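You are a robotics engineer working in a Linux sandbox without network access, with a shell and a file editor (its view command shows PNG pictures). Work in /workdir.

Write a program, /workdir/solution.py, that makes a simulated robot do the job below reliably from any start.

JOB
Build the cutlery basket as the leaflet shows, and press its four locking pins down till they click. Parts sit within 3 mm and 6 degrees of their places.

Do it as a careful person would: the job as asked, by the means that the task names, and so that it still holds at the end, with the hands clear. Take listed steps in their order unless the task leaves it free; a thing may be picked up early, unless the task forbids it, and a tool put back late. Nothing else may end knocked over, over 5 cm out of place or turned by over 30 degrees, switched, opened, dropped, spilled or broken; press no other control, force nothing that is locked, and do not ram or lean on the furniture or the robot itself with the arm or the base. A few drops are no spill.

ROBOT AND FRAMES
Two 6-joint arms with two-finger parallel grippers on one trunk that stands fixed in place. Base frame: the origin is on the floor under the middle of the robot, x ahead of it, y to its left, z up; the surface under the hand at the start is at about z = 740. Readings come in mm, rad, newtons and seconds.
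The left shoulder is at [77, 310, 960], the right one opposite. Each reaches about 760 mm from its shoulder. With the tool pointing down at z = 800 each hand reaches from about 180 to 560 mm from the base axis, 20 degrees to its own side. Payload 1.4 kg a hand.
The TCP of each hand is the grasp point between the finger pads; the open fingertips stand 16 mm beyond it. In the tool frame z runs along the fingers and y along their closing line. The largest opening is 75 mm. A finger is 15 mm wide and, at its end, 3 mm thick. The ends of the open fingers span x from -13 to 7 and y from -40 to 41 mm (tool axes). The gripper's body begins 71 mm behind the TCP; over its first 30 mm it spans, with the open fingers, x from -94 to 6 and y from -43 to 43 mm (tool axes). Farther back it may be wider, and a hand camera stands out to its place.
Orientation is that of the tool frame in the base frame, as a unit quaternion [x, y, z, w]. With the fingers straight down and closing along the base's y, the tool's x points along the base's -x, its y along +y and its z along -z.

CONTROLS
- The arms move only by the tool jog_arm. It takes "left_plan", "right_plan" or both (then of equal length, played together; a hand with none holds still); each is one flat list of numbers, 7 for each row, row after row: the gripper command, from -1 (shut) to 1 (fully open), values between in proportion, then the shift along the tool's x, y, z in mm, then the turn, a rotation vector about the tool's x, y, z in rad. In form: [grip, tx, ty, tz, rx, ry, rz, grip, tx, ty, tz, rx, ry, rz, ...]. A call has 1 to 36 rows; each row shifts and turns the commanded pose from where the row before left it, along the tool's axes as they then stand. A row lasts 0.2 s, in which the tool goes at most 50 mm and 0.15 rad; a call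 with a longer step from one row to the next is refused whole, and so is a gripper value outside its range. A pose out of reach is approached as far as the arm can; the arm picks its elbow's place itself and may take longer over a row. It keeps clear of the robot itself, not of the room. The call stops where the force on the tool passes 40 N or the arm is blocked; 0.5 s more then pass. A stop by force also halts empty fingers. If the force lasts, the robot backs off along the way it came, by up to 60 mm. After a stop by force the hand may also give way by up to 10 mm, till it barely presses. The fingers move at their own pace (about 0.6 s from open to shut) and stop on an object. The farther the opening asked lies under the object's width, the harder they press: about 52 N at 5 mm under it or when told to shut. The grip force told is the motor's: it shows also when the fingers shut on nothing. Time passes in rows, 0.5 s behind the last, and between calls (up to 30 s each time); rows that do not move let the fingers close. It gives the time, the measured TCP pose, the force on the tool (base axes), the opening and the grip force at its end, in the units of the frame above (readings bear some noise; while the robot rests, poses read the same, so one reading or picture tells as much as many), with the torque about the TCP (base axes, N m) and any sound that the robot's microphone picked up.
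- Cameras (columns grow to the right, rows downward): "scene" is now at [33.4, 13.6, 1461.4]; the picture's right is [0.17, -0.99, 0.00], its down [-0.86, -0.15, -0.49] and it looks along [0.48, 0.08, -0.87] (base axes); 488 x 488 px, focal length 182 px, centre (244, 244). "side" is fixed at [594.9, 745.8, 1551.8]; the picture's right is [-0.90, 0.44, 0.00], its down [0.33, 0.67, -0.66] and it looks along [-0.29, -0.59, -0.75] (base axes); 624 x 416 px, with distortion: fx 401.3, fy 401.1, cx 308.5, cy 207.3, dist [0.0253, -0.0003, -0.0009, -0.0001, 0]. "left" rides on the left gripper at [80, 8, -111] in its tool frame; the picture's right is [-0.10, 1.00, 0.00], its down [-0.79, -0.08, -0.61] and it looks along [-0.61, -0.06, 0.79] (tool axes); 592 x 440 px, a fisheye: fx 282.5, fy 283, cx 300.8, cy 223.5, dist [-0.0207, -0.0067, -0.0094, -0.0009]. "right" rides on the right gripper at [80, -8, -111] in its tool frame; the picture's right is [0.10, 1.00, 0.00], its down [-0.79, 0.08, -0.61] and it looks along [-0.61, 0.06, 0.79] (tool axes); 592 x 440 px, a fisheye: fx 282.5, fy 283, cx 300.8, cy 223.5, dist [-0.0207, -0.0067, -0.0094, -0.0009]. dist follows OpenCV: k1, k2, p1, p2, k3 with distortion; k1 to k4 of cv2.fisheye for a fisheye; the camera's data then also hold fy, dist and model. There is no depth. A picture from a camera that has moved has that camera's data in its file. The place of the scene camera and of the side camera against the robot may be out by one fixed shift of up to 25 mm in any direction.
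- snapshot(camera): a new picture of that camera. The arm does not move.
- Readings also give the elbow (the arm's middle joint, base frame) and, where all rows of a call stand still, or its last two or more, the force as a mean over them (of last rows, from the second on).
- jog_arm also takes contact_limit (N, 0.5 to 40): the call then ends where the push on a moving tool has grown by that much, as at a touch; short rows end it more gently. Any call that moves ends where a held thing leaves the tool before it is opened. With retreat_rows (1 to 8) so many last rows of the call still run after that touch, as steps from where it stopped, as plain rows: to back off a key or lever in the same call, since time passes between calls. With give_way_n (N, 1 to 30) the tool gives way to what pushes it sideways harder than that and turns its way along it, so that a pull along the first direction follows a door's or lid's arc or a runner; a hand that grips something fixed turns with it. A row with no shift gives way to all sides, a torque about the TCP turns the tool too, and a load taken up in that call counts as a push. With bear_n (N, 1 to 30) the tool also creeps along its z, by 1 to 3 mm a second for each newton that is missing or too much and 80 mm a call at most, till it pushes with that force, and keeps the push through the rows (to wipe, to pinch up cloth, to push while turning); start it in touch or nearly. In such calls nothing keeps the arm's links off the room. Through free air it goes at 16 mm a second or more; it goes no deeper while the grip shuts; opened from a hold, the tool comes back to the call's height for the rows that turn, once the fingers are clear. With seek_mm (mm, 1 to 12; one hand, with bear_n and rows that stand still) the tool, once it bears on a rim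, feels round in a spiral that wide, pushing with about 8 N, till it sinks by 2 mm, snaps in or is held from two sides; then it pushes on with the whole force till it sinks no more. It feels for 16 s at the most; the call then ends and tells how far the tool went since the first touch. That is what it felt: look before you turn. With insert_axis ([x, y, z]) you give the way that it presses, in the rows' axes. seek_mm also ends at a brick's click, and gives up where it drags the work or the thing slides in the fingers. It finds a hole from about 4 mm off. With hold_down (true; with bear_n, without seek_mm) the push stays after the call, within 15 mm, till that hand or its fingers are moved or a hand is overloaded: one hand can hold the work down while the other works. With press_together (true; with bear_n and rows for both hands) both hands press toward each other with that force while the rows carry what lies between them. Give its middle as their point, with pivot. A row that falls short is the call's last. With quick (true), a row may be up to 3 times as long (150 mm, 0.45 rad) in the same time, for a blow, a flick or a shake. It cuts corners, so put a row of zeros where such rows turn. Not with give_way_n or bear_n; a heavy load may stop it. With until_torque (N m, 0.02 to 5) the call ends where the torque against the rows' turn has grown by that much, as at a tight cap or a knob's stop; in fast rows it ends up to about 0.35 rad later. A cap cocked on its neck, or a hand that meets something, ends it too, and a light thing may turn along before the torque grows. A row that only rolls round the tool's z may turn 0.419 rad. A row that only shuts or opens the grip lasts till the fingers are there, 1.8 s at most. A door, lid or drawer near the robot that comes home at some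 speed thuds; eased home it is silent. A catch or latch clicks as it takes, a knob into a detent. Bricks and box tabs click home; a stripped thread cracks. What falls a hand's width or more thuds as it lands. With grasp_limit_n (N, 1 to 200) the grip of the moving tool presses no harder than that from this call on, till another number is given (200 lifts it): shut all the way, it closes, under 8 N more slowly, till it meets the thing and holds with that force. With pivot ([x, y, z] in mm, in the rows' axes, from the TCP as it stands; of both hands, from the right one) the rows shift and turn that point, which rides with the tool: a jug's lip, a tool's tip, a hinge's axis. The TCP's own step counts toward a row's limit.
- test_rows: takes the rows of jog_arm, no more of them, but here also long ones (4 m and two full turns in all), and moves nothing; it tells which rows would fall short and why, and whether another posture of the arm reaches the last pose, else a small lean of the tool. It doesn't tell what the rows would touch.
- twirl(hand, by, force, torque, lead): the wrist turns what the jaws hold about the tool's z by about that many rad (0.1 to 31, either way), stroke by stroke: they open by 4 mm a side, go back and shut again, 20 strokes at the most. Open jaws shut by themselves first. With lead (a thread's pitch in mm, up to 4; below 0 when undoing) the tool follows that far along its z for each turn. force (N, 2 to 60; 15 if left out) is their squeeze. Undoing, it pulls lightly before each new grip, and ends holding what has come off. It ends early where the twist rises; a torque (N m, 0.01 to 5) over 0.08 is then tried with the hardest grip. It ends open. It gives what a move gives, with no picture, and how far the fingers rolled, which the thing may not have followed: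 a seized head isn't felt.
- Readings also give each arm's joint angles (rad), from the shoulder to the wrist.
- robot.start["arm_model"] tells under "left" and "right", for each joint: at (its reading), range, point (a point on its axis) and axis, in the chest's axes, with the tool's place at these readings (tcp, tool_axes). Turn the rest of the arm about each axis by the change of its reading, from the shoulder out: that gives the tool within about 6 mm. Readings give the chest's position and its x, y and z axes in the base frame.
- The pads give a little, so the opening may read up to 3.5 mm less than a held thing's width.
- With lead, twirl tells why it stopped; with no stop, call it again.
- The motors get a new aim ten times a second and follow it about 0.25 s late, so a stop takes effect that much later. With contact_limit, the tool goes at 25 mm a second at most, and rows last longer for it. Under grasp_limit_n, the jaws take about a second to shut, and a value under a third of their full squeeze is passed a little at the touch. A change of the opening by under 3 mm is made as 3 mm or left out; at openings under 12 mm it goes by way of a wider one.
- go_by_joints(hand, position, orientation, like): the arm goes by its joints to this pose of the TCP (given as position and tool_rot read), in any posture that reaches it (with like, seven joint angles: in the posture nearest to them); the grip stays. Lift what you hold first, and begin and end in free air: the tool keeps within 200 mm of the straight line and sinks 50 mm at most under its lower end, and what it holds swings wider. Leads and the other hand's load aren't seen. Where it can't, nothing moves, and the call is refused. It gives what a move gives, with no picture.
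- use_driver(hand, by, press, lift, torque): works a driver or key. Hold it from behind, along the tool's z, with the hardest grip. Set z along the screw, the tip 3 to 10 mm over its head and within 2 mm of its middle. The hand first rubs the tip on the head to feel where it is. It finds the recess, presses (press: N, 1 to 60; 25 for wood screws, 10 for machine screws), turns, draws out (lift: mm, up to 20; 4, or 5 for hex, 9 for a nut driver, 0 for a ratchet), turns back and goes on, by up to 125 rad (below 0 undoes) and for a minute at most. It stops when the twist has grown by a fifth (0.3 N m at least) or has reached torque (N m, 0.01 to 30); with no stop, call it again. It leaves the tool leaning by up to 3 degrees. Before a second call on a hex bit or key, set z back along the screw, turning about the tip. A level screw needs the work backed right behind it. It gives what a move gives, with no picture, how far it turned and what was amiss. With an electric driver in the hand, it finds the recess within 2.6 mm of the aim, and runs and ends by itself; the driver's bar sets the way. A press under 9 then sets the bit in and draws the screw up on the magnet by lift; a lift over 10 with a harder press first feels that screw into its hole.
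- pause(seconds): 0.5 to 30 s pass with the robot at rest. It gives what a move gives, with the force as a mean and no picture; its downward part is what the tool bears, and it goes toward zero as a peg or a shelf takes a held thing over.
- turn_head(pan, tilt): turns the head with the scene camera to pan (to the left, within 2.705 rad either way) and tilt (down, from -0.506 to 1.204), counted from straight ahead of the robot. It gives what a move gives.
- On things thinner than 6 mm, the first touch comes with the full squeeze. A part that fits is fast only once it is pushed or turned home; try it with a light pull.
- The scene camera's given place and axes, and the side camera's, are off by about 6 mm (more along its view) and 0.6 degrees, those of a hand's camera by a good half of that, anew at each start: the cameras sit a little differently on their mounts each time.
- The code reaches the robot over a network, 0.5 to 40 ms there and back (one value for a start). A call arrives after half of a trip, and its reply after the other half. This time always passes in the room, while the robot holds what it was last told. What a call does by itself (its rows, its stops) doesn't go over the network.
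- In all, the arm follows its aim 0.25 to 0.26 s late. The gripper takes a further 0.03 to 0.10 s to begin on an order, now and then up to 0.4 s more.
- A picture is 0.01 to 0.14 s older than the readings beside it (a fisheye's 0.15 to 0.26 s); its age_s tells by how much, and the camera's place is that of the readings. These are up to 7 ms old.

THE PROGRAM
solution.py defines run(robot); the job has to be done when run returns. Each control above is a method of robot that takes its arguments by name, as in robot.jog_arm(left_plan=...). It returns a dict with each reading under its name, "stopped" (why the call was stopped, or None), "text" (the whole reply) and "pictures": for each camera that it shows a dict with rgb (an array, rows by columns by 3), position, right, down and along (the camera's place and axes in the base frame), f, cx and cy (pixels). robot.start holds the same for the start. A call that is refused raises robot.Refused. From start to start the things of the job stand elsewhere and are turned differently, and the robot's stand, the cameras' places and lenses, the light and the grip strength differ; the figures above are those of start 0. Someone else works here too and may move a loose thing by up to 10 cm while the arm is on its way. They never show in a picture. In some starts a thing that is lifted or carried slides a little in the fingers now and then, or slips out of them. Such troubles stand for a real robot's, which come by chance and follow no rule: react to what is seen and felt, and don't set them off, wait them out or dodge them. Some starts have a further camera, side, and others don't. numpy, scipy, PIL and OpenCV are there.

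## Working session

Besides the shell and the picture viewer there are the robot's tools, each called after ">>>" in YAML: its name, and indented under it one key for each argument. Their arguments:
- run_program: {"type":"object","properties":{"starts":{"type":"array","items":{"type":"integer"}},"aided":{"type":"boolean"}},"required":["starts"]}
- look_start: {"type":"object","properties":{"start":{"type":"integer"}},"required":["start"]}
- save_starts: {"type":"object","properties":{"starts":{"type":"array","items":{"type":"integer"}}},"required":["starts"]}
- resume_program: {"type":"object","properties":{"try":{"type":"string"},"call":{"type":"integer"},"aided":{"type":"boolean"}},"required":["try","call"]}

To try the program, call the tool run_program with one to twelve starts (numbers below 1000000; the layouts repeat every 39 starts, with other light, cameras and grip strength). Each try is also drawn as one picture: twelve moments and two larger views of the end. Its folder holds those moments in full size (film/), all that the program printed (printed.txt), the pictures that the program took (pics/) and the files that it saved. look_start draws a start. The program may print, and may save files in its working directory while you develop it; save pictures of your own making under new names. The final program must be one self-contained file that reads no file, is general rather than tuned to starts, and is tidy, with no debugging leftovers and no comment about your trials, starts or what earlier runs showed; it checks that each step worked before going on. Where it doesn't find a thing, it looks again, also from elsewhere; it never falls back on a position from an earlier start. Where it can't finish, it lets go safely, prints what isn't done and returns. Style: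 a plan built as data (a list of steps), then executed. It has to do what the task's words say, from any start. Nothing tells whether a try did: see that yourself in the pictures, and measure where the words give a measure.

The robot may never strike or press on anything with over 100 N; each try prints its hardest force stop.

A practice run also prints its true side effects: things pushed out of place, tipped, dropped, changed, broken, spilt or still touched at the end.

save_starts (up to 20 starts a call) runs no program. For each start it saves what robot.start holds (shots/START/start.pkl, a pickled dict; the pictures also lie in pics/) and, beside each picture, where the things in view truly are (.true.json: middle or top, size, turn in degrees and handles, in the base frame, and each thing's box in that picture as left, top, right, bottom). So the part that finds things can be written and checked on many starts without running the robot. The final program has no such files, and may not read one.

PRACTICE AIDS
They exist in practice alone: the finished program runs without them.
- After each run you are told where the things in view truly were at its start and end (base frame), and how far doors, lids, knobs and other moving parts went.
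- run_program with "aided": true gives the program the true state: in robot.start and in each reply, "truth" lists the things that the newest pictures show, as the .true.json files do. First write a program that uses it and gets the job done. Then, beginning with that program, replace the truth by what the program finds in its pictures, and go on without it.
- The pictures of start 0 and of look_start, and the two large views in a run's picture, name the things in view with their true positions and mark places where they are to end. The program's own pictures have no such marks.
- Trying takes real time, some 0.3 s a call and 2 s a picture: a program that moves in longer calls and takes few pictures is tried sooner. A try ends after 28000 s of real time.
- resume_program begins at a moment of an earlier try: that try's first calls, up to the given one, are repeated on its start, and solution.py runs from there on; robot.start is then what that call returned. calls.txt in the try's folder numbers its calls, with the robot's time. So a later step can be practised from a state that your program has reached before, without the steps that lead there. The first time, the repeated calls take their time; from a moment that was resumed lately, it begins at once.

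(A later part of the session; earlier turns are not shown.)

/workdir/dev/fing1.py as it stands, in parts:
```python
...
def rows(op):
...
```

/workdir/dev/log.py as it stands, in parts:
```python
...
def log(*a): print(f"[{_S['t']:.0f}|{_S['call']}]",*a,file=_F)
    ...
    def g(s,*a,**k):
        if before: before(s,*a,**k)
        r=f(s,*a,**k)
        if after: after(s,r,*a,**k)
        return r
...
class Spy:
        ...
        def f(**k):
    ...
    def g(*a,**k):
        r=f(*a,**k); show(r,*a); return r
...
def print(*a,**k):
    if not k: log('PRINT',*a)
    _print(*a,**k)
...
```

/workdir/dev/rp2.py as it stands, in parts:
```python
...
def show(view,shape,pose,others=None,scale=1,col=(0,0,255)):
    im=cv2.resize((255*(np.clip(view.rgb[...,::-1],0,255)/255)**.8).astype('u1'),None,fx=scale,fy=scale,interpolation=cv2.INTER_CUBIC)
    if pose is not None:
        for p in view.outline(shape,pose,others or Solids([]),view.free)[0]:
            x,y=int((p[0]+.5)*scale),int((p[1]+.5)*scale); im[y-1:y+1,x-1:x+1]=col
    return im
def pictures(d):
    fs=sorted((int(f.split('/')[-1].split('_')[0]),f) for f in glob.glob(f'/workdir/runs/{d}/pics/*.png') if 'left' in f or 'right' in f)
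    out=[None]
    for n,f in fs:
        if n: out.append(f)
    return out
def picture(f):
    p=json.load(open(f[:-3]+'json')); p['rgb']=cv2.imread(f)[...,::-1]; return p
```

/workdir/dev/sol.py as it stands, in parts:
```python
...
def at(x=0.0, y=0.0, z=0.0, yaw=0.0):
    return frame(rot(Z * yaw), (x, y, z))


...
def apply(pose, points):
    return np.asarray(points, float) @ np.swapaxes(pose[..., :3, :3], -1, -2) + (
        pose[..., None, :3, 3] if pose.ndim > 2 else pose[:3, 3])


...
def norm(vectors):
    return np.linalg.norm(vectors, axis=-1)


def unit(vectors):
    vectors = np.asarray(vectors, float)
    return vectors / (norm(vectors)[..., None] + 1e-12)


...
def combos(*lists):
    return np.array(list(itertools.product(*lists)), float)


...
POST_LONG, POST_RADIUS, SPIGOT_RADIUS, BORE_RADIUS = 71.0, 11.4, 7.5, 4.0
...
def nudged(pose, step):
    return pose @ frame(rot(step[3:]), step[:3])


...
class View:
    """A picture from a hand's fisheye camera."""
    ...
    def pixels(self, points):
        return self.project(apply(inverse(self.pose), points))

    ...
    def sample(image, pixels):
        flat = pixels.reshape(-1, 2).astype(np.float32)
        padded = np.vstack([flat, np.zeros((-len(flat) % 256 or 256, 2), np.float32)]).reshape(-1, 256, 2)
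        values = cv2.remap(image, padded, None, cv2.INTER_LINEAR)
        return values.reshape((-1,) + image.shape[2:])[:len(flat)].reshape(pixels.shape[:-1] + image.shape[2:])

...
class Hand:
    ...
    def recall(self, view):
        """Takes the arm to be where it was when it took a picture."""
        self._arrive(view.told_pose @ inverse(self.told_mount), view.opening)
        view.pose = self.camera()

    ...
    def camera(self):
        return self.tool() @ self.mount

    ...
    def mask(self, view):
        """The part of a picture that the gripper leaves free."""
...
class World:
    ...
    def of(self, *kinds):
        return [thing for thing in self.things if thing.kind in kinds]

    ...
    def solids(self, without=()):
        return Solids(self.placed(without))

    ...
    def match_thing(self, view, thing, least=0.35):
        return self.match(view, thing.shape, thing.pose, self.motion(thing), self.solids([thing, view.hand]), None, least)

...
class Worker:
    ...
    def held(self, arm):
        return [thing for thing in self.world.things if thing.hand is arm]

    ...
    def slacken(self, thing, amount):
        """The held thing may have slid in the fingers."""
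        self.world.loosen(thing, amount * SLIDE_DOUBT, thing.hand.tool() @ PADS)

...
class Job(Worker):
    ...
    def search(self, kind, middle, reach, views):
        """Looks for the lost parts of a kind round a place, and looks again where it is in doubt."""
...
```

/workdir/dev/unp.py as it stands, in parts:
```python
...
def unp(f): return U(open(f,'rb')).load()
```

View /tmp/m.png

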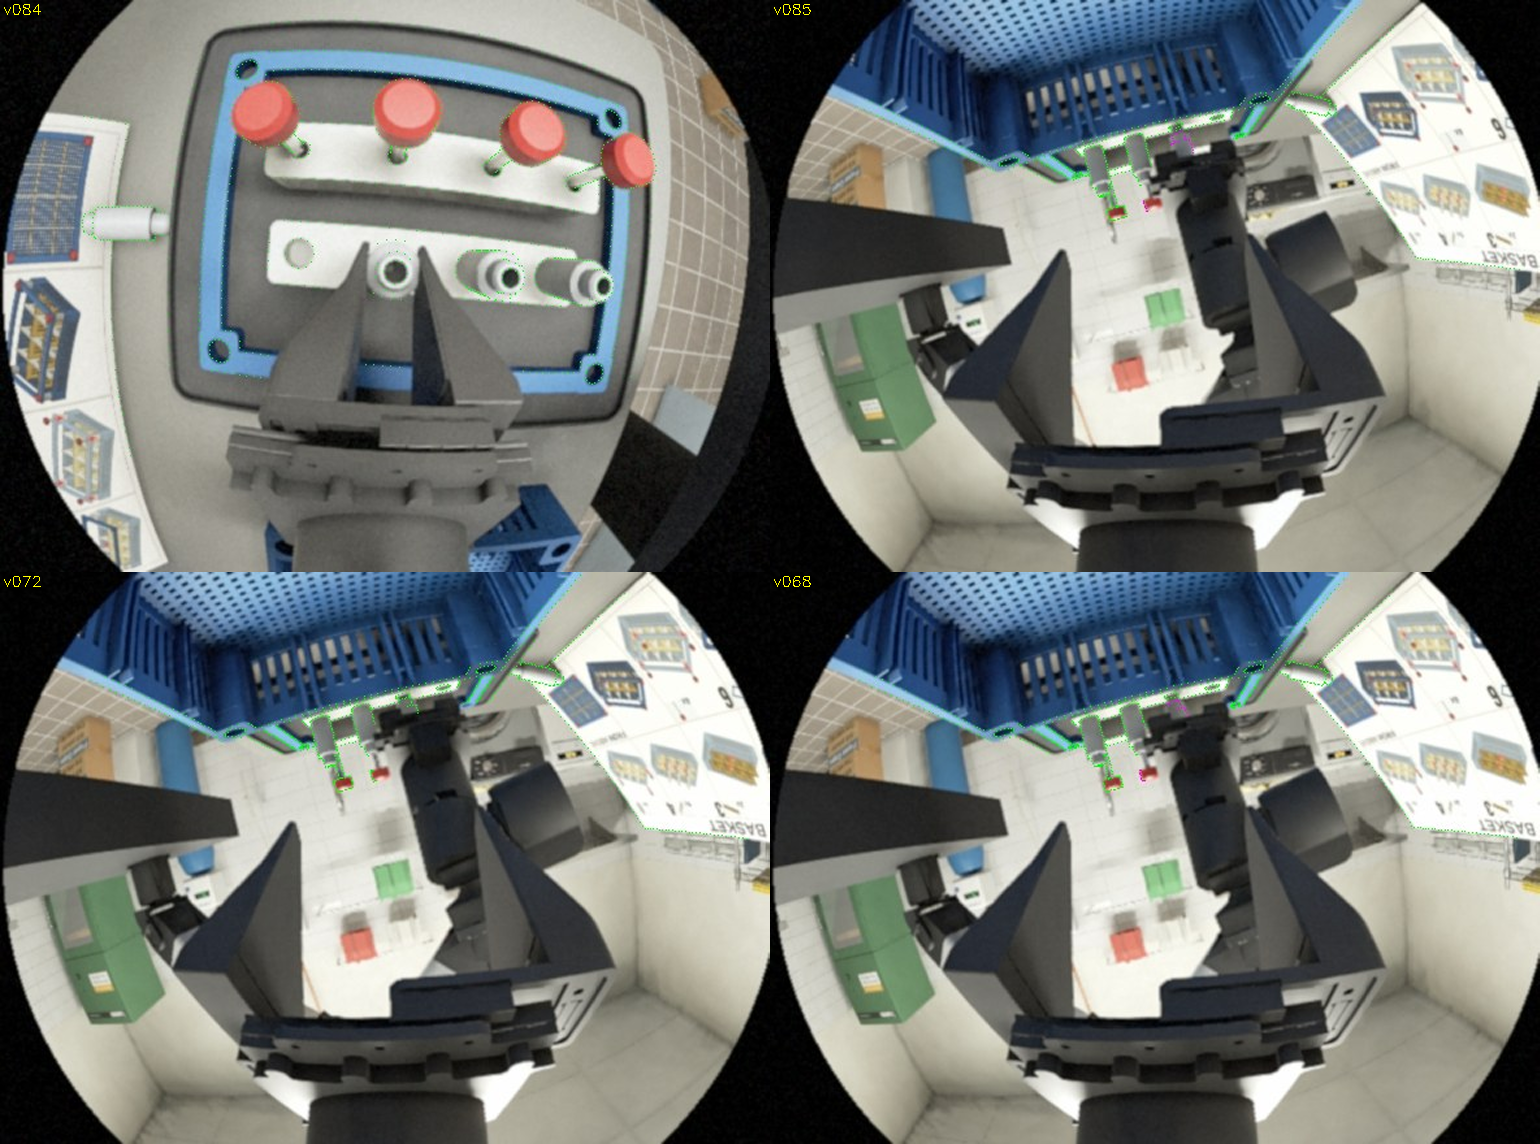

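```bash
cd /workdir/runs/024_start71; awk -F'[][|]' '$2>=540 && $2<=640' log.txt | grep -v "   run " | cut -c1-215 | head -40; awk -F'[][|]' '$2>=300 && $2<=332' log.txt | grep -v "   run " | cut -c1-215; ls *.pkl; cat ../../dev/t37.py ../../dev/unp.py; sed -n 1,87p ../../src/c_view.py
```

```text
[544|318]   v155/160 l ba:258/0.47(2.8) le:22/0.39! po*:35/0.42! rel [ 0.7 -3.2 23.7] sd [0.4 0.5 0.7] in [-5.5  0.  16.5] t-e [  0.9   1.9 -10.7] tilt 175
[549|320]   push 3 [ 451.3 -263.5  769.2] F [-0.3  3.1 15.6]
[549|321]   v156/161 r ra:305/0.79(2.2) po*:33/0.71 rel [ 3.2 -0.2 23.9] sd [0.3 0.6 0.7] in [-5.3  0.  16.3] t-e [  0.7   3.  -10.9] tilt 176
[549|322]   v157/162 l ba:258/0.47 le:24/0.38! po*:36/0.49(1.3) rel [ 3.5  0.5 22.9] sd [0.3 0.4 0.4] in [-6.2 -0.  16.9] t-e [ 0.6  2.6 -9.9] tilt 176
[551|324]   v158/163 l ba:258/0.46 po*:35/0.55 rel [-0.5  6.8 24.4] sd [0.6 0.7 0.6] in [-9.7 -0.  18.5] t-e [  0.3  -0.4 -10.4] tilt 174
[554|326]   v159/164 r po*:32/0.67(1.2) rel [-2.7 -0.4 20.3] sd [0.3 0.7 0.6] in [-8.4  0.  18.6] t-e [ 0.7  1.1 -7.3] tilt 174
[554|327]   v160/165 l ba:259/0.47 le:22/0.35! po*:34/0.42! rel [-2.7 -0.4 20.3] sd [0.3 0.7 0.6] in [-8.4  0.  18.6] t-e [ 0.7  1.1 -7.3] tilt 174
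[557|329]   v161/166 r po*:32/0.66 rel [ 0.1 -0.7 20.7] sd [0.3 0.6 0.5] in [-8.   0.  18.6] t-e [ 0.1  2.2 -7.7] tilt 175
[557|330]   v162/167 l ba:262/0.47 le:22/0.30! po*:37/0.41! rel [ 0.1 -0.7 20.7] sd [0.3 0.6 0.5] in [-8.   0.  18.6] t-e [ 0.1  2.2 -7.7] tilt 175
[560|332]   v163/168 r po*:33/0.65 rel [ 0.8  0.5 21.1] sd [0.3 0.5 0.5] in [-7.7  0.  18.5] t-e [ 0.8  2.  -8.1] tilt 175
[560|333]   v164/169 l ba:262/0.46 le:22/0.29! po*:36/0.37! rel [ 0.8  0.5 21.1] sd [0.3 0.5 0.5] in [-7.7  0.  18.5] t-e [ 0.8  2.  -8.1] tilt 175
[563|335]   v165/170 r po*:33/0.66 rel [ 0.7  0.4 21.2] sd [0.3 0.5 0.5] in [-7.6  0.1 18.3] t-e [ 0.9  1.8 -8.2] tilt 175
[563|336]   v166/171 l ba:262/0.46 le:22/0.32! po*:36/0.43! rel [ 0.7  0.4 21.2] sd [0.3 0.5 0.5] in [-7.6  0.1 18.3] t-e [ 0.9  1.8 -8.2] tilt 175
[566|338]   v167/172 r po*:33/0.59 rel [ 0.7 -2.5 21.2] sd [0.3 0.5 0.5] in [-7.4  0.1 18.2] t-e [ 0.8  2.4 -8.2] tilt 175
[566|339]   v168/173 l ba:262/0.46 le:22/0.27! po*:37/0.51 rel [ 1.  -2.1 21.3] sd [0.3 0.4 0.4] in [-7.5 -0.  18.1] t-e [ 0.7  2.1 -8.3] tilt 175
[571|341]   push 3 [ 451.2 -264.9  767.2] F [-0.7  2.8 13.9]
[571|342]   v169/174 r ra:290/0.79(2.3) po*:33/0.68 rel [ 3.3 -3.2 21.6] sd [0.3 0.6 0.6] in [-7.1  0.  17.8] t-e [ 0.2  2.  -8.5] tilt 177
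[571|343]   v170/175 l ba:262/0.45 le:23/0.38! po*:40/0.35! rel [ 3.3 -3.2 21.6] sd [0.3 0.6 0.6] in [-7.1  0.  17.8] t-e [ 0.2  2.  -8.6] tilt 177
[573|345]   v171/176 l ba:262/0.46 po*:35/0.55 rel [ 1.8  5.  24. ] sd [0.6 0.7 0.5] in [-10.5   0.   18.9] t-e [  0.9  -0.2 -10. ] tilt 175
[576|347]   v172/177 r ra:304/0.84(1.8) po*:32/0.64(1.1) rel [-1.4  1.7 20.3] sd [0.3 0.7 0.5] in [-9.2  0.  18.5] t-e [ 0.8  0.9 -7.3] tilt 175
[576|348]   v173/178 l ba:262/0.46 po*:34/0.53 rel [-1.3  2.  20. ] sd [0.3 0.5 0.4] in [-9.5  0.  18.6] t-e [ 0.8  0.7 -7. ] tilt 175
[579|350]   v174/179 r po*:32/0.59 rel [-2.   1.  20.1] sd [0.3 0.4 0.4] in [-9.2  0.  18.7] t-e [ 0.6  1.  -7. ] tilt 176
[579|351]   v175/180 l ba:264/0.46 po*:37/0.47 rel [-1.8  1.3 20.4] sd [0.3 0.4 0.4] in [-9.2 -0.  18.3] t-e [ 0.5  0.9 -7.3] tilt 176
[582|353]   v176/181 r po*:33/0.59 rel [-0.6 -0.2 20.4] sd [0.3 0.4 0.4] in [-9.1  0.  18.2] t-e [ 0.   0.5 -7.4] tilt 177
[582|354]   v177/182 l ba:265/0.46 le:23/0.43! po*:37/0.51 rel [-0.5 -0.3 20.7] sd [0.3 0.3 0.3] in [-9. -0. 18.] t-e [-0.   0.5 -7.6] tilt 177
[585|356]   v178/183 r po*:32/0.61 rel [-0.2 -0.3 20.9] sd [0.3 0.3 0.3] in [-8.9  0.  17.9] t-e [ 0.8  0.6 -7.8] tilt 176
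[585|357]   v179/184 l ba:265/0.47 le:22/0.38! po*:38/0.40! rel [-0.2 -0.2 20.9] sd [0.3 0.3 0.3] in [-8.9 -0.  17.9] t-e [ 0.8  0.6 -7.8] tilt 176
[588|359]   v180/185 r po*:33/0.52 rel [-0.3  0.1 20.9] sd [0.3 0.3 0.3] in [-8.8  0.  17.8] t-e [-0.   1.3 -7.9] tilt 176
[588|360]   v181/186 l ba:265/0.48 le:22/0.41! po*:37/0.43 rel [-0.2  0.1 21.2] sd [0.3 0.3 0.3] in [-8.7 -0.  17.6] t-e [-0.1  0.2 -8.2] tilt 176
[593|362]   push 3 [ 448.7 -264.3  766.5] F [-2.   1.2 12.2]
[593|363]   v182/187 r ra:276/0.75(2.2) po*:32/0.62 rel [ 1.5 -1.5 21.1] sd [0.3 0.6 0.6] in [-8.5  0.  17.5] t-e [ 0.1  0.6 -8. ] tilt 178
[593|364]   v183/188 l ba:266/0.48 po*:39/0.49 rel [ 1.5 -1.6 21.5] sd [0.3 0.4 0.4] in [-8.2 -0.  17.1] t-e [ 0.1  0.6 -8.5] tilt 178
[595|366]   v184/189 l ba:266/0.48 po*:34/0.50(1.9) rel [-3.   4.8 24.8] sd [0.6 0.8 0.6] in [-9.7 -0.  17.7] t-e [  0.2   0.  -11.8] tilt 176
[598|368]   v185/190 r ra:305/0.81(1.8) po*:32/0.66 rel [-1.6 -0.8 21.4] sd [0.4 0.7 0.6] in [-8.5 -0.  17.2] t-e [ 0.1  1.3 -8.4] tilt 175
[598|369]   v186/191 l ba:266/0.48 po*:39/0.46 rel [-1.5 -0.6 21.8] sd [0.3 0.5 0.4] in [-8.4 -0.  16.9] t-e [ 0.1  1.2 -8.8] tilt 175
[601|371]   v187/192 r po*:32/0.61 rel [-2.1 -2.3 12. ] sd [0.3 0.5 0.4] in [-8.3  0.  16.5] t-e [ 0.2  0.3 -9. ] tilt 176
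[601|372]   v188/193 l ba:268/0.47 po*:42/0.52 rel [-2.  -1.9 12. ] sd [0.3 0.4 0.4] in [-8.4  0.  16.4] t-e [  0.1   0.1 -10. ] tilt 176
[604|375]   v189/195 r po*:32/0.62 rel [-2.9 -1.7 19.1] sd [0.3 0.4 0.4] in [-8.4  0.1 16.2] t-e [ 0.1  0.6 -9.1] tilt 176
[604|376]   v190/196 l ba:268/0.47 po*:43/0.41! rel [-2.9 -1.6 19.1] sd [0.3 0.4 0.4] in [-8.4  0.1 16.2] t-e [ 0.1  0.6 -9.1] tilt 176
[607|378]   v191/197 r po*:32/0.59 rel [-2.8 -1.5 17.9] sd [0.3 0.4 0.3] in [-8.3  0.1 16.1] t-e [ 0.1  0.3 -9.8] tilt 176
[304|118]   v48 r po:78/0.78(1.4) t-e [-0.2 -3.  -1.8] tilt 116
[306|120]   v49 r ba:48/0.59(2.0) po:44/0.77 t-e [-0.2 -3.2 -1.6] tilt 116
[309|122]   v50 r ba:54/0.54(1.0) po:45/0.72 t-e [-0.2 -3.2 -1.5] tilt 116
[314|124]   grip 0 20.5
[316|125] FIT post seat [ 447.4 -265.9  784. ] rail tray
[324|127]   v51 r ra:322/0.85(2.0) po*:31/0.71(1.3) rel [-1.6 -3.2 46.9] sd [0.7 0.7 0.9] in [-8.3  0.  17.8] t-e [ 0.2 -0.9 -7.9] tilt 179
[327|129]   v52 r po*:32/0.58 rel [-1.1 -0.3 26.5] sd [0.7 0.7 0.8] in [-7.8  0.  17.4] t-e [ 0.1 -0.  -8.5] tilt 178
[329|131]   v53 r po*:32/0.64 rel [-1.4 -1.  19.8] sd [0.6 0.6 0.7] in [-7.8 -0.  16.7] t-e [ 0.5  0.  -8.9] tilt 178
[332|133]   v54 r po*:32/0.66 rel [ 0.7  0.  20.1] sd [0.6 0.6 0.7] in [-7.6 -0.1 16.3] t-e [-0.3 -0.4 -9.1] tilt 178
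job286.pkl
job854.pkl
from rp2 import *
np.set_printoptions(precision=1,suppress=True,linewidth=200)
def test(d,job,kind,side,own,watch,inhand,tilt,pick=None):
    J=unp(f'/workdir/runs/{d}/job{job}.pkl'); w=J.world; P=pictures(d)
    arm=getattr(J,side); other=J.other(arm)
    t=[t for t in w.of(kind) if (t.hand if pick is None else pick(t))][0]
    for o in w.of(kind):
        if o is not t and o.hand: w.hand_over(o,None,np.zeros(6)); o.lost=True
    class R:
        def snapshot(s,camera): return {'pictures':{camera:s.p}}
    J.robot=R(); arm.opening=3.3; other.opening=other.gap
    v=View(picture(P[own])); v.hand,v.opening=arm,3.3; arm.recall(v)
    w.hand_over(t,arm,np.zeros(6)); grip=pinch((inhand,0,64),tilt*DEG,6); t.own_pose=inverse(grip); J.centre(t,grip); J.slacken(t,1.5)
    print(d,'nominal',t.own_pose[:3,3])
    for n,a in [(own,arm)]+[(k,other if 'left' in P[k] and side=='right' or 'right' in P[k] and side=='left' else arm) for k in watch]:
        J.robot.p=picture(P[n]); view=J.look(a); e=inverse(grip)@inverse(t.own_pose)
        print('  v',n,t.fit.points,round(t.fit.support,2),t.fit.used,t.own_pose[:3,3],np.degrees(rotvec((t.own_pose@grip)[:3,:3])))
        cv2.imwrite(f'/tmp/w{n}.png',show(view,t.shape,t.pose,w.solids([t,a]),1))
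test('023_start49',119,'long divider','left',19,[20],-12,-15,lambda t:t.base and t.base.kind=='basket')
test('023_start57',46,'long divider','left',40,[41],0,-15)
import pickle,sol
class U(pickle.Unpickler):
    def persistent_load(s,p): return getattr(sol,p[2:]) if p[0]=='c' else sol.SHAPES[p[2:]] if p[0]=='s' else None
def unp(f): return U(open(f,'rb')).load()
# ---------------------------------------------------------------- pictures

def nudged(pose, step):
    return pose @ frame(rot(step[3:]), step[:3])


def root_of(cov):
    values, vectors = np.linalg.eigh(cov)
    return vectors * np.sqrt(np.maximum(values, 1e-14))


def tint(rgb, colour):
    """How much pixels have of a colour."""
    red, green, blue = rgb[..., 0], rgb[..., 1], rgb[..., 2]
    if colour == BLUE:
        return blue - red
    if colour == YELLOW:
        return (red + green) / 2 - blue
    if colour == RED:
        return red - green
    return rgb.min(-1) if colour == WHITE else -rgb.max(-1)


class Solids:
    """Boxes and cylinders, each with its pose."""

    def __init__(self, placed):
        placed = [(shape.solids, pose) for shape, pose in placed]
        self.rows = np.vstack([np.zeros((0, 8))] + [rows for rows, _ in placed])
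        self.axes = np.vstack([np.zeros((0, 3, 3))] + [np.tile(pose[:3, :3], (len(rows), 1, 1)) for rows, pose in placed])
        self.centres = np.vstack([np.zeros((0, 3))] + [apply(pose, rows[:, :3]) for rows, pose in placed])
        self.halves, self.round = self.rows[:, 3:6], self.rows[:, 6] > 0

    def near(self, place, reach):
        """Those of the solids that come so near to a place."""
        some, keep = Solids([]), norm(np.maximum(abs(self._local(place)) - self.halves, 0)) < reach
        vars(some).update({name: values[keep] for name, values in vars(self).items()})
        return some

    def _local(self, points):
        flat = points.reshape(-1, 3) @ self.axes.transpose(1, 0, 2).reshape(3, -1)
        return flat.reshape(points.shape[:-1] + self.centres.shape) - np.einsum("si,sij->sj", self.centres, self.axes)

    def hide(self, eye, points, margin=0.0):
        """Which points lie behind a solid."""
        start = self._local(eye)
        way = self._local(points) - start + 1e-9
        halves = self.halves + margin
        first, second = (-halves - start) / way, (halves - start) / way
        enter, leave = np.minimum(first, second).max(-1), np.maximum(first, second).min(-1)
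        square = dot(way[..., :2], way[..., :2])
        middle = -dot(start[..., :2], way[..., :2]) / square
        spread = middle ** 2 - (dot(start[..., :2], start[..., :2]) - halves[:, 0] ** 2) / square
        spread = np.sign(spread) * np.sqrt(abs(spread))
        enter = np.where(self.round, np.maximum(enter, middle - spread), enter)
        leave = np.where(self.round, np.minimum(leave, middle + spread), leave)
        return ((enter < leave) & (leave > 0) & (enter < 1)).any(-1)

    def distance(self, points):
        """How far points are from the nearest solid."""
        x, y, z = np.moveaxis(abs(self._local(points)).astype(np.float32), -1, 0)
        a, b, c = self.halves.T.astype(np.float32)
        x, y, z = np.sqrt(x * x + self.round * y * y) - a, np.where(self.round, -a, y - b), z - c
        outside = np.sqrt(np.maximum(x, 0) ** 2 + np.maximum(y, 0) ** 2 + np.maximum(z, 0) ** 2)
        return (outside + np.minimum(np.maximum(np.maximum(x, y), z), 0)).min(-1, initial=1e3)


@dataclass
class Fit:
    """A shape fitted to a picture: the step from the guess, and what the edges tell of it."""
    step: np.ndarray
    weight: np.ndarray
    pull: np.ndarray
    points: int = 0
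    support: float = 0.0
    used: bool = False

    @property
    def leap(self):
        return norm(self.step[:3]) / 2 + 100 * norm(self.step[3:5])


def merit(fits):
    """How well some fits bear out a guess, from 0 to 1; a few edge points prove little."""
    return sum(fit.points * fit.support for fit in fits) / (20 + sum(fit.points for fit in fits))
```

```bash
cd /workdir/runs/024_start71; awk -F'[][|]' '$2>=607 && $2<=720' log.txt | grep -v "   run " | cut -c1-215 | grep -vE "v[0-9/]+ l " | head -40; grep -n "def post_shape" -A22 ../../src/b_models.py; cd ../../dev; ./build.sh dev/log.py >/dev/null 2>&1; cat build.sh; cat > t39.py <<'E'
from rp2 import *
np.set_printoptions(precision=1,suppress=True,linewidth=200)
d='024_start71'
J=unp(f'/workdir/runs/{d}/job286.pkl'); w=J.world; P=pictures(d); arm=J.right
t=J.held(arm)[0]; ims=[]
for n in (51,52,53,54,55,58,148,149,150):
    p=picture(P[n]); v=View(p); v.hand,v.opening=arm,20.5; arm.opening=20.5; arm.recall(v); v.free=arm.mask(v); v.pose=arm.camera()
    pose=t.own_pose; out=[]
    for dz in (0,-5,-8,-10,-12,-15,5,10):
        cov=w.cov.copy(); up=np.sign(t.pose[2,2]); t.own_pose=pose@at(z=up*dz); J.slacken(t,2); f=w.match_thing(v,t,least=1); out.append(f'{dz}:{f.points}/{f.support:.2f}({up*f.step[2]:.1f})'); 
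        if n==52 and dz in(0,-10): ims.append(show(v,t.shape,nudged(t.pose,f.step),w.solids([t,arm]),6)[150*6:260*6,250*6:360*6])
        t.own_pose=pose; w.cov=cov
    cov=w.cov.copy(); J.slacken(t,8); f=w.match_thing(v,t,least=1); w.cov=cov
    print(n,*out,'| wide',f.points,round(f.support,2),f.step[:3])
cv2.imwrite('/tmp/m.png',np.hstack(ims))
E
python3 t39.py
```

```text
[607|378]   v191/197 r po*:32/0.59 rel [-2.8 -1.5 17.9] sd [0.3 0.4 0.3] in [-8.3  0.1 16.1] t-e [ 0.1  0.3 -9.8] tilt 176
[610|381]   v193/199 r po*:32/0.63 rel [ 0.9 -0.9 22.9] sd [0.3 0.3 0.3] in [-8.3  0.1 15.9] t-e [ 0.7  0.3 -9.8] tilt 176
[615|384]   push 3 [ 444.2 -265.6  757.6] F [-0.7  0.2  6.1]
[615|385]   v195/201 r po*:32/0.58 rel [-2.4 -2.8 10.6] sd [0.3 0.6 0.5] in [-8.4  0.1 15.6] t-e [ 0.6 -0.2 -9.6] tilt 178
[619|390]   v198/204 r po*:32/0.63 rel [-0.   1.4 22.7] sd [0.3 0.7 0.6] in [-9.1  0.1 16.9] t-e [ 0.7 -0.  -8.7] tilt 177
[622|393]   v200/206 r po*:32/0.65 rel [ 1.6  0.9 22.1] sd [0.3 0.6 0.6] in [-8.9  0.2 16.6] t-e [ 0.2  0.2 -9. ] tilt 177
[627|396]   push 3 [ 448.4 -263.6  767.8] F [-0.7  1.2  8.1]
[627|397]   v202/208 r ra:263/0.81(2.0) po*:32/0.60 rel [ 1.7 -0.9 21.7] sd [0.3 0.6 0.6] in [-9.3  0.2 16.2] t-e [-0.1 -0.  -8.7] tilt 178
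[632|402]   v205/211 r ra:292/0.84(1.6) po*:34/0.63 rel [-1.2 -1.8 24.2] sd [0.3 0.6 0.5] in [-10.1   0.2  17.8] t-e [ 0.7  0.4 -7.2] tilt 176
[635|405]   v207/213 r po*:34/0.58 rel [-3.7 -0.  20.2] sd [0.3 0.5 0.5] in [-10.1   0.1  17.9] t-e [ 0.   0.4 -7.1] tilt 176
[638|408]   v209/215 r po*:34/0.62 rel [-2.1 -1.2 18. ] sd [0.3 0.4 0.4] in [-10.4   0.   17.9] t-e [ 0.7 -0.3 -7. ] tilt 176
[643|411]   push 3 [ 443.9 -264.1  755.4] F [-0.9  0.4  4.9]
[643|412]   v211/217 r po*:34/0.55 rel [-2.  -1.6  7.7] sd [0.3 0.6 0.6] in [-10.5  -0.   17.7] t-e [ 0.4  0.  -6.6] tilt 178
[644|414]   push 3 [ 443.7 -263.2  755.8] F [-0.5 -0.2  5.3]
[647|416]   push 6 [ 445.1 -263.2  753.6] F [-1.5  0.7  9.3]
[649|417]   push 0 [ 444.7 -265.1  756. ] F [-1.2 -0.4  5.8]
[650|418]   grip 42 42.6
[652|421]   v214/220 r ra:291/0.80(3.4) le:22/0.89(1.6) po:48/0.64 rel [-0.2 -0.4  2.1] sd [0.5 0.4 0.4]  t-e [ 0.2 -0.3 -2. ] tilt 180
[652|421] TAKE post right cost 16.0 at [ 628.9 -261.7  758.7] tool z [0.42, -0.26, -0.87] phi -80 grip [-12.3   0.    9.1] 42 q [0.1 1.1 1.  0.6 1.9 0.1]
[675|424]   v215/221 r ra:101/0.78(3.7) po:61/0.59(1.3) 
[677|426]   v216/222 r po:61/0.65 
[683|428]   grip 0 21.3
[685|429] FIT post seat [ 341.4 -219.1  765.8] rail tray
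[691|431]   v217/223 r ba:137/0.42(1.2) ra:171/0.83(2.3) po*:31/0.55(2.5) 
[693|433]   v218/224 r ba:103/0.31! po*:33/0.51 rel [ -8.  -11.    2.9] sd [0.3 0.7 0.9] in [10.6  0.1 11. ] t-e [ 1.5  1.6 -3.7] tilt 81
[696|435]   v219/225 r ba:101/0.33! po*:29/0.45 rel [-0.2 -9.8  4.1] sd [0.2 0.6 0.9] in [10.7  0.2 11.2] t-e [ 1.1  1.8 -3.9] tilt 83
[698|437]   v220/226 r ba:97/0.29! po*:29/0.48 rel [-3.  -5.4  2.1] sd [0.2 0.6 0.8] in [10.7  0.2 11.4] t-e [ 1.   2.2 -3.5] tilt 82
[701|439]   v221/227 r ba:100/0.30! po*:28/0.52 rel [ 0.1 -5.6  3.5] sd [0.2 0.5 0.8] in [10.7  0.2 11.5] t-e [ 1.1  1.6 -3.1] tilt 83
[703|441]   v222/228 r ba:98/0.31! po*:25/0.48 rel [ 0.9 -5.7  2.9] sd [0.2 0.5 0.7] in [10.7  0.2 11.6] t-e [ 1.2  2.  -3.6] tilt 83
[707|443]   push 3 [ 339.5 -207.4  780. ] F [-2.3 -1.2 12.3]
[707|444]   v223/229 r ba:95/0.31! ra:124/0.73(3.1) po:69/0.16! po:73/0.55(1.5) po*:27/0.47 rel [ 0.  -5.   1.8] sd [0.2 0.7 0.8] in [11.   0.1 11.8] t-e [ 3.   2.8 -2.8] tilt 82
[709|445]   push 0 [ 340.9 -207.7  781.6] F [-1.9 -1.   8.9]
[710|446]   grip 42 42.2
[712|448]   v224/230 r ba:126/0.43(1.1) ra:179/0.79(1.5) po:71/0.15! po:71/0.74(1.6) po:49/0.78(1.0) rel [-0.5 -9.9 -0.7] sd [0.4 0.8 1.4]  t-e [ 4.   3.6 -5.7] tilt 65
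[715|450]   v225/231 r ba:76/0.48(2.0) ra:216/0.76(2.1) po:70/0.80(2.2) rel [ 0.1 -4.4  2. ] sd [0.5 0.4 0.7]  t-e [ 2.6 -1.2 -2.5] tilt 65
[715|450] TAKE post right cost 9.1 at [ 345.7 -217.2  767.9] tool z [-0.02, -0.32, -0.95] phi 50 grip [ 4.2  0.  17.4] 42 q [0.4 0.4 2.2 0.6 1.8 1.9]
144:def post_shape():
145-    """The origin is at the middle."""
146-    shape = Shape(GREY)
147-    end = POST_LONG / 2
148-    shape.barrel(-SHOULDER_AT, SHOULDER_AT, POST_RADIUS, step=3)
149-    shape.solid((-SPIGOT_RADIUS, -SPIGOT_RADIUS, 1 - end), (SPIGOT_RADIUS, SPIGOT_RADIUS, end - 1), True)
150-    for sign in (-1, 1):
151-        shape.barrel(*sorted((sign * SHOULDER_AT, sign * (end - 2))), SPIGOT_RADIUS, step=2.5, fill=False)
152-        shape.ring(sign * SHOULDER_AT * Z, POST_RADIUS, sign * Z, count=20)
153-        shape.ring(sign * (end - 1) * Z, SPIGOT_RADIUS - 0.6, sign * Z)
154-        shape.ring(sign * end * Z, BORE_RADIUS, sign * Z, hole=True, count=12, crease=ASLANT)
155-    return shape
156-
157-
158-def pin_shape():
159-    """The origin is at the tip."""
160-    shape = Shape(RED)
161-    neck = PIN_LONG - HEAD_HIGH
162-    shape.barrel(2, neck, PIN_RADIUS, colour=STEEL, step=3)
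163-    shape.barrel(neck, PIN_LONG - 2, HEAD_RADIUS, step=2.5)
164-    shape.ring(neck * Z, HEAD_RADIUS, -Z, count=28)
165-    shape.ring((PIN_LONG - 2) * Z, HEAD_RADIUS, count=28)
166-    shape.ring(0.7 * Z, PIN_RADIUS - 0.7, -Z, count=12, colour=STEEL)
#!/bin/bash
cd /workdir; cat src/[a-z]_*.py > dev/sol.py; cp dev/sol.py solution.py; for f in "$@"; do cat $f >> solution.py; done
51 0:32/0.72(2.5) -5:30/0.72(3.8) -8:33/0.59(2.3) -10:34/0.57(2.6) -12:34/0.54(2.6) -15:34/0.53(3.4) 5:32/0.73(-0.5) 10:31/0.73(-3.3) | wide 32 0.74 [0.6 0.2 3.8]
52 0:28/0.80(3.9) -5:33/0.52(-0.3) -8:35/0.50(0.4) -10:34/0.55(1.0) -12:35/0.53(2.1) -15:35/0.51(3.1) 5:27/0.85(0.8) 10:27/0.84(-2.4) | wide 27 0.85 [-2.4  0.1  5.9]
53 0:32/0.70(2.8) -5:34/0.54(3.4) -8:35/0.53(1.8) -10:35/0.52(2.2) -12:35/0.52(2.2) -15:35/0.50(2.2) 5:32/0.70(-0.4) 10:27/0.79(-2.2) | wide 28 0.8 [-1.9  0.1  6.3]
54 0:32/0.67(3.2) -5:32/0.61(5.3) -8:34/0.52(4.3) -10:33/0.49(1.1) -12:35/0.46(1.1) -15:33/0.50(0.9) 5:32/0.69(0.3) 10:28/0.78(-2.2) | wide 27 0.82 [-2.2  0.2  5.1]
55 0:32/0.70(2.8) -5:33/0.54(1.1) -8:35/0.53(1.6) -10:35/0.50(-0.6) -12:35/0.49(-0.5) -15:34/0.50(1.0) 5:32/0.71(-0.2) 10:30/0.75(-1.5) | wide 28 0.82 [-2.   0.2  6.4]
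58 0:32/0.73(2.6) -5:32/0.69(5.5) -8:35/0.55(-0.9) -10:35/0.59(0.6) -12:35/0.58(1.3) -15:34/0.52(0.8) 5:32/0.73(-0.2) 10:30/0.76(-2.3) | wide 29 0.82 [-1.8 -0.   5.4]
148 0:31/0.70(2.4) -5:32/0.66(4.4) -8:34/0.60(1.1) -10:34/0.61(1.6) -12:35/0.58(2.6) -15:35/0.56(2.4) 5:32/0.71(-0.2) 10:27/0.84(-1.6) | wide 28 0.81 [-3.5 -0.2  6.9]
149 0:31/0.70(0.8) -5:33/0.69(-0.8) -8:35/0.68(1.0) -10:33/0.69(1.6) -12:35/0.68(2.6) -15:36/0.62(3.2) 5:31/0.68(-0.5) 10:31/0.68(-3.4) | wide 32 0.71 [0.3 0.2 1.7]
150 0:31/0.74(1.4) -5:33/0.69(0.1) -8:34/0.69(1.8) -10:35/0.67(2.8) -12:34/0.67(4.1) -15:34/0.60(3.9) 5:31/0.74(-0.4) 10:32/0.71(-3.4) | wide 32 0.74 [0.1 0.3 2. ]
```

View /tmp/m.png

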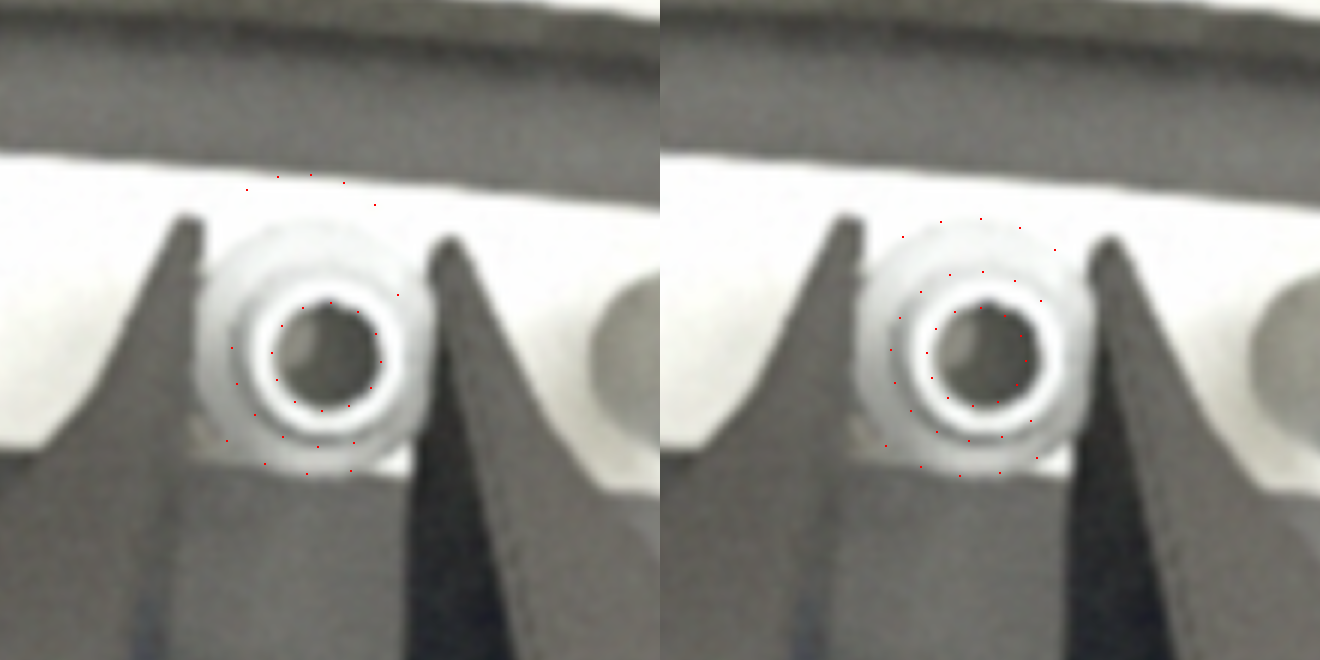

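```bash
cd /workdir; python3 - <<'E'
import re,glob,collections,numpy as np
D=collections.defaultdict(list)
for f in sorted(glob.glob('runs/02[024]_*/log.txt')):
    phi=None; rows=[]
    def flush():
        if rows: D[(kind,phi)].append((rows[0],rows[-1],len(rows),f[5:16]))
    kind=None
    for l in open(f):
        m=re.search(r'TAKE (\w+).* phi (-?\d+)',l)
        if m: flush(); rows=[]; kind=m[1]; phi=int(m[2]); continue
        m=re.search(r'(po|pi)\*.*t-e \[(.*?)\] tilt (\d+)',l)
        if m and (int(m[3])<10 or int(m[3])>170): rows.append(float(m[2].split()[2]))
    flush()
for k in sorted(D):
    a=np.array([r[:3] for r in D[k]]); print(k,len(a),'first',a[:,0].mean().round(1),'last',a[:,1].mean().round(1),'sd',a[:,1].std().round(1),'n',a[:,2].mean().round(1),[(r[1],r[3]) for r in D[k] if abs(r[1])>3][:6])
E
grep -n "BORE_RADIUS\|ASLANT\|SPIGOT_RADIUS\|POST_RADIUS" src/a_base.py src/b_models.py; sed -n 1,85p src/b_models.py
```

```text
('pin', -60) 3 first -0.5 last -1.5 sd 0.4 n 21.3 []
('pin', -50) 13 first -1.2 last -1.3 sd 0.6 n 11.7 []
('pin', -40) 15 first -0.7 last -1.1 sd 0.7 n 12.5 []
('pin', -30) 22 first -0.3 last -0.9 sd 0.5 n 13.5 []
('pin', -20) 39 first 0.3 last -0.2 sd 1.0 n 15.5 []
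('pin', -10) 18 first 0.2 last 0.6 sd 0.7 n 17.8 []
('pin', 80) 1 first 1.6 last -0.8 sd 0.0 n 16.0 []
('post', -60) 4 first -0.3 last -0.2 sd 0.7 n 4.5 []
('post', -50) 8 first -1.1 last -0.2 sd 1.2 n 17.8 []
('post', -40) 21 first -1.2 last -1.1 sd 0.6 n 8.3 []
('post', -30) 33 first -0.9 last -0.2 sd 0.7 n 5.0 []
('post', -15) 59 first -0.8 last -0.3 sd 0.9 n 5.4 []
('post', 0) 34 first -1.8 last -1.5 sd 1.0 n 5.9 [(-3.3, '022_start58'), (-3.6, '022_start59'), (-3.1, '024_start63')]
('post', 15) 8 first -3.1 last -1.9 sd 1.6 n 4.6 [(-3.5, '020_start29'), (-4.4, '020_start48')]
('post', 30) 9 first -3.1 last -2.5 sd 1.9 n 23.7 [(-4.7, '020_start9/'), (-3.3, '022_start76'), (-6.3, '024_start71')]
('post', 40) 12 first -3.5 last -3.3 sd 1.1 n 5.3 [(-4.9, '020_start31'), (-4.4, '020_start48'), (-3.2, '020_start5/'), (-5.0, '022_start53'), (-4.2, '024_start70')]
('post', 50) 11 first -1.7 last -2.0 sd 1.1 n 6.0 [(-3.3, '022_start61'), (-3.8, '024_start69')]
('post', 60) 1 first -2.1 last -2.5 sd 0.0 n 7.0 []
src/b_models.py:4:ASLANT, SQUARELY = 0.12, 0.8
src/b_models.py:12:POST_LONG, POST_RADIUS, SPIGOT_RADIUS, BORE_RADIUS = 71.0, 11.4, 7.5, 4.0
src/b_models.py:106:    shape.oblong(high * Z, BASKET_HALF, crease=ASLANT)
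src/b_models.py:107:    shape.oblong(high * Z, BASKET_HALF - wall, hole=True, cut=(30 - wall, 30 - wall), crease=ASLANT)
src/b_models.py:111:        shape.ring((*corner, high), 7.45, hole=True, crease=ASLANT)
src/b_models.py:112:        shape.line((sx * 112, sy * 81, high), (sx * 112, sy * (y - wall - 1), high), Z, -sx * X, 4, crease=ASLANT)
src/b_models.py:113:        shape.line((sx * 116, sy * 77, high), (sx * (x - wall - 1), sy * 77, high), Z, -sy * Y, 4, crease=ASLANT)
src/b_models.py:148:    shape.barrel(-SHOULDER_AT, SHOULDER_AT, POST_RADIUS, step=3)
src/b_models.py:149:    shape.solid((-SPIGOT_RADIUS, -SPIGOT_RADIUS, 1 - end), (SPIGOT_RADIUS, SPIGOT_RADIUS, end - 1), True)
src/b_models.py:151:        shape.barrel(*sorted((sign * SHOULDER_AT, sign * (end - 2))), SPIGOT_RADIUS, step=2.5, fill=False)
src/b_models.py:152:        shape.ring(sign * SHOULDER_AT * Z, POST_RADIUS, sign * Z, count=20)
src/b_models.py:153:        shape.ring(sign * (end - 1) * Z, SPIGOT_RADIUS - 0.6, sign * Z)
src/b_models.py:154:        shape.ring(sign * end * Z, BORE_RADIUS, sign * Z, hole=True, count=12, crease=ASLANT)
src/b_models.py:180:        shape.oblong(np.array([0, y, high]), (RACK_HALF, half), colour=WHITE, crease=ASLANT)
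src/b_models.py:182:            shape.ring((x, y, high), hole, hole=True, count=12, colour=WHITE, crease=ASLANT)
src/b_models.py:192:        shape.line((0, -half, z), (0, half, z), -X, out, 8, crease=ASLANT)
src/b_models.py:194:        shape.line((0, sign * half, 0), (0, sign * half, LEAFLET_HIGH), -X, sign * Y, 8, crease=ASLANT)
src/b_models.py:226:        shape.line(back[0], back[1], to_camera, Z, 1.0, crease=ASLANT)
src/b_models.py:228:            shape.line(a, b, to_camera, way * Y, 2.5, crease=ASLANT)
src/b_models.py:230:            shape.line(*pad, to_camera, -way * Y, 3.0, crease=ASLANT)
# ---------------------------------------------------------------- the things' shapes

BLUE, YELLOW, RED, WHITE, GREY, STEEL, DARK = range(7)
ASLANT, SQUARELY = 0.12, 0.8

BASKET_HALF, BASKET_HIGH, FLOOR = np.array([140.0, 105.0]), 70.0, 4.0
WALL, RIBBED_WALL = 6.0, 8.7
CORNERS = combos((-126, 126), (-91, 91))
LONG_SLOTS, SHORT_SLOTS = (-33.2, 33.2), (-67.25, 0.0, 67.25)
LONG_HALF, SHORT_HALF, DIVIDER_HIGH, DIVIDER_THICK, NOTCH = 133.0, 98.0, 76.0, 4.0, 5.0
RAIL_HIGH, RAIL_BAR = 14.0, 15.5
POST_LONG, POST_RADIUS, SPIGOT_RADIUS, BORE_RADIUS = 71.0, 11.4, 7.5, 4.0
SPIGOT = 12.5
SHOULDER_AT = POST_LONG / 2 - SPIGOT
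PIN_LONG, PIN_RADIUS, HEAD_RADIUS, HEAD_HIGH = 98.0, 3.5, 11.8, 15.5
TRAY_HALF, TRAY_FLOOR, TRAY_RIM = np.array([170.4, 135.5]), 4.0, 11.0
RACK_HALF, RACK_HOLES = 93.7, (-75.0, -25.0, 25.0, 75.0)
POST_RACK_Y, POST_RACK_HIGH, PIN_RACK_Y, PIN_RACK_HIGH = 27.5, 21.0, -27.0, 44.0
CLIP_ROWS = (-90.0, -45.0, 0.0, 45.0, 90.0)
LEAFLET_WIDE, LEAFLET_HIGH, LEAFLET_LEAN = 420.0, 297.0, 30 * DEG


class Shape:
    """Boxes and upright cylinders that fill a thing, and points on its edges.

    An edge point holds its place, its tangent, the normals of the two faces that meet
    there, its colour, and for a crease, which also shows where it is no outline, how
    squarely the first face, the brighter one, has to be seen."""

    def __init__(self, colour):
        self.colour = colour
        self.solids = np.zeros((0, 8))
        self.edges = np.zeros((0, 14))
        self.barrels = []

    def solid(self, low, high, round_=False, colour=None):
        low, high = np.minimum(low, high), np.maximum(low, high)
        row = [*(low + high) / 2, *(high - low) / 2, round_, self.colour if colour is None else colour]
        self.solids = np.vstack([self.solids, row])

    def _add(self, places, tangents, first, second, colour, crease):
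        columns = np.broadcast_arrays(places, tangents, first, second)
        tags = np.tile([self.colour if colour is None else colour, crease], (len(places), 1))
        self.edges = np.vstack([self.edges, np.hstack([*columns, tags])])

    def line(self, a, b, first, second, step=5.0, colour=None, crease=0.0):
        a, b = np.array(a, float), np.array(b, float)
        count = max(1, round(norm(b - a) / step))
        shares = (np.arange(count) + 0.5)[:, None] / count
        self._add(a + shares * (b - a), unit(b - a), first, second, colour, crease)

    def ring(self, centre, radius, first=Z, hole=False, count=16, colour=None, crease=0.0):
        angles = np.arange(count) * 2 * np.pi / count
        out = np.stack([np.cos(angles), np.sin(angles), 0 * angles], -1)
        self._add(centre + radius * out, np.cross(Z, out), first, -out if hole else out, colour, crease)

    def oblong(self, centre, half, first=Z, hole=False, cut=(5, 5), **look):
        for sign, (out, run, k) in itertools.product((-1, 1), ((X, Y, 0), (Y, X, 1))):
            middle, reach = centre + sign * half[k] * out, (half[1 - k] - cut[k]) * run
            self.line(middle - reach, middle + reach, first, out * (-sign if hole else sign), **look)

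    def barrel(self, low, high, radius, xy=(0, 0), colour=None, step=4.0, fill=True):
        colour = self.colour if colour is None else colour
        count = max(1, round((high - low - 2) / step))
        heights = low + 1 + (np.arange(count) + 0.5) / count * (high - low - 2)
        self.barrels += [(*xy, z, radius, colour) for z in heights]
        if fill:
            self.solid((xy[0] - radius, xy[1] - radius, low), (xy[0] + radius, xy[1] + radius, high), True, colour)

    def balls(self):
        """Balls (x, y, z, radius) that roughly fill the shape."""
        balls = []
        for row in self.solids:
            radius = row[3:6].min()
            spans = [np.linspace(-half, half, 1 + int(np.ceil(half / 11))) for half in row[3:6] - radius]
            balls += [(*place, radius) for place in row[:3] + combos(*spans)]
        return np.array(balls)

    def outline(self, eye):
        """The edge points that show from a place, each with the way out of its face."""
        place, tangent, first, second = (self.edges[:, i:i + 3] for i in (0, 3, 6, 9))
        sight = unit(eye - place)
        a, b = dot(first, sight), dot(second, sight)
        crease = self.edges[:, 13] > 0
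        shows = np.where(crease, a > self.edges[:, 13], (a * b < 0) | ((np.minimum(a, b) < 0.03) & (np.maximum(a, b) > 0)))
```

```bash
cd /workdir/dev; cat > t40.py <<'E'
from rp2 import *
np.set_printoptions(precision=1,suppress=True,linewidth=220)
d='024_start71'
J=unp(f'/workdir/runs/{d}/job286.pkl'); w=J.world; P=pictures(d); arm=J.right
t=J.held(arm)[0]; ims=[]
ang=np.arange(48)*2*np.pi/48; rs=np.arange(2,13.6,.25)
def prof(v,pose,z,c=(0,0)):
    pts=np.stack([c[0]+rs[:,None]*np.cos(ang),c[1]+rs[:,None]*np.sin(ang),z+0*rs[:,None]*ang],-1)
    return v.sample(v.rgb,v.pixels(apply(pose,pts.reshape(-1,3)))).mean(-1).reshape(len(rs),-1)
def show_prof(v,pose,tag):
    up=np.sign(pose[2,2]); z=up*POST_LONG/2
    best=min(combos(*[np.arange(-3,3.1,.15)]*2),key=lambda c:prof(v,pose,z,c)[4:14].std(1).sum()+prof(v,pose,z,c)[:6].mean())
    p=np.median(prof(v,pose,z,best),1); g=np.gradient(p)
    pk=[(rs[i],int(g[i])) for i in range(1,len(g)-1) if abs(g[i])>=abs(g[i-1]) and abs(g[i])>abs(g[i+1]) and abs(g[i])>3]
    print(tag,'dist',round(norm(v.pose[:3,3]-apply(pose,z*Z))),'off',np.degrees(np.arccos(abs(unit(v.pose[:3,3]-pose[:3,3])@pose[:3,2]))).round(),best,[(float(a),b) for a,b in pk])
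for n in (51,52,53,54,55,58,86,148,149,150):
    p=picture(P[n]); v=View(p); v.hand,v.opening=arm,20.5; arm.opening=20.5; arm.recall(v); v.free=arm.mask(v); v.pose=arm.camera()
    up=np.sign(t.pose[2,2]); show_prof(v,t.pose@at(z=-10*up),f'{n} held')
    for o in w.of('post'):
        if o.base and n in(52,86,149): show_prof(v,o.pose,f'{n} rack')
E
python3 t40.py
```

```text
51 held dist 138 off 4.0 [0.9 1. ] [(4.5, 28), (6.25, -16), (8.0, 4), (9.75, -4), (10.5, -10), (11.5, -11)]
52 held dist 138 off 4.0 [0.9 1. ] [(4.25, 31), (6.0, -17), (8.0, 5), (9.75, -11), (10.75, -11), (11.25, -10)]
52 rack dist 187 off 29.0 [-1.7  1.3] [(4.25, 29), (6.75, -9), (8.5, -9), (9.5, -13), (10.25, 13), (11.0, -8), (11.75, 5), (13.0, -6)]
52 rack dist 163 off 17.0 [-0.5  1.8] [(4.0, 33), (6.0, -5), (6.5, -4), (8.0, 3), (9.75, -6), (11.25, -3)]
53 held dist 138 off 4.0 [0.7 0.9] [(4.5, 36), (6.25, -16), (8.0, 5), (9.25, -4), (10.5, -9), (11.25, -12)]
54 held dist 138 off 4.0 [0.9 1. ] [(4.25, 34), (6.0, -15), (8.0, 4), (9.5, -4), (10.75, -13)]
55 held dist 138 off 4.0 [0.7 0.9] [(4.5, 35), (6.25, -16), (8.0, 5), (9.5, -4), (10.5, -8), (11.5, -12)]
58 held dist 138 off 4.0 [0.9 0.9] [(4.25, 33), (6.25, -15), (7.75, 3), (8.25, 3), (9.25, -4), (10.5, -7), (11.0, -9), (11.75, -10)]
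86 held dist 138 off 4.0 [0.7 0.9] [(4.5, 33), (6.25, -14), (8.0, 5), (10.0, -9), (10.75, -12)]
86 rack dist 182 off 30.0 [-0.8  1.2] [(4.0, 26), (6.5, -9), (8.75, -7), (9.25, 4), (12.25, -5), (13.0, -7)]
86 rack dist 158 off 17.0 [-0.2  1.3] [(4.25, 32), (6.5, -7), (10.25, -6), (11.5, -3), (12.75, -3)]
148 held dist 138 off 4.0 [0.4 0.9] [(4.25, 28), (6.25, -20), (7.75, 9), (9.25, -6), (9.75, -8), (10.5, -12)]
149 held dist 138 off 4.0 [0.4 0.7] [(4.25, 31), (6.25, -18), (7.75, 8), (9.5, -8), (10.25, -10)]
149 rack dist 181 off 29.0 [-1.2  2.2] [(4.0, 26), (6.25, -8), (8.75, -11), (9.75, 4), (11.0, 4), (12.75, 6)]
149 rack dist 158 off 16.0 [0.1 2.4] [(4.25, 31), (6.25, -7), (8.75, -3), (10.75, -3)]
150 held dist 138 off 4.0 [0.4 0.7] [(4.5, 35), (6.25, -20), (7.5, 7), (9.0, -5), (10.25, -11)]
```

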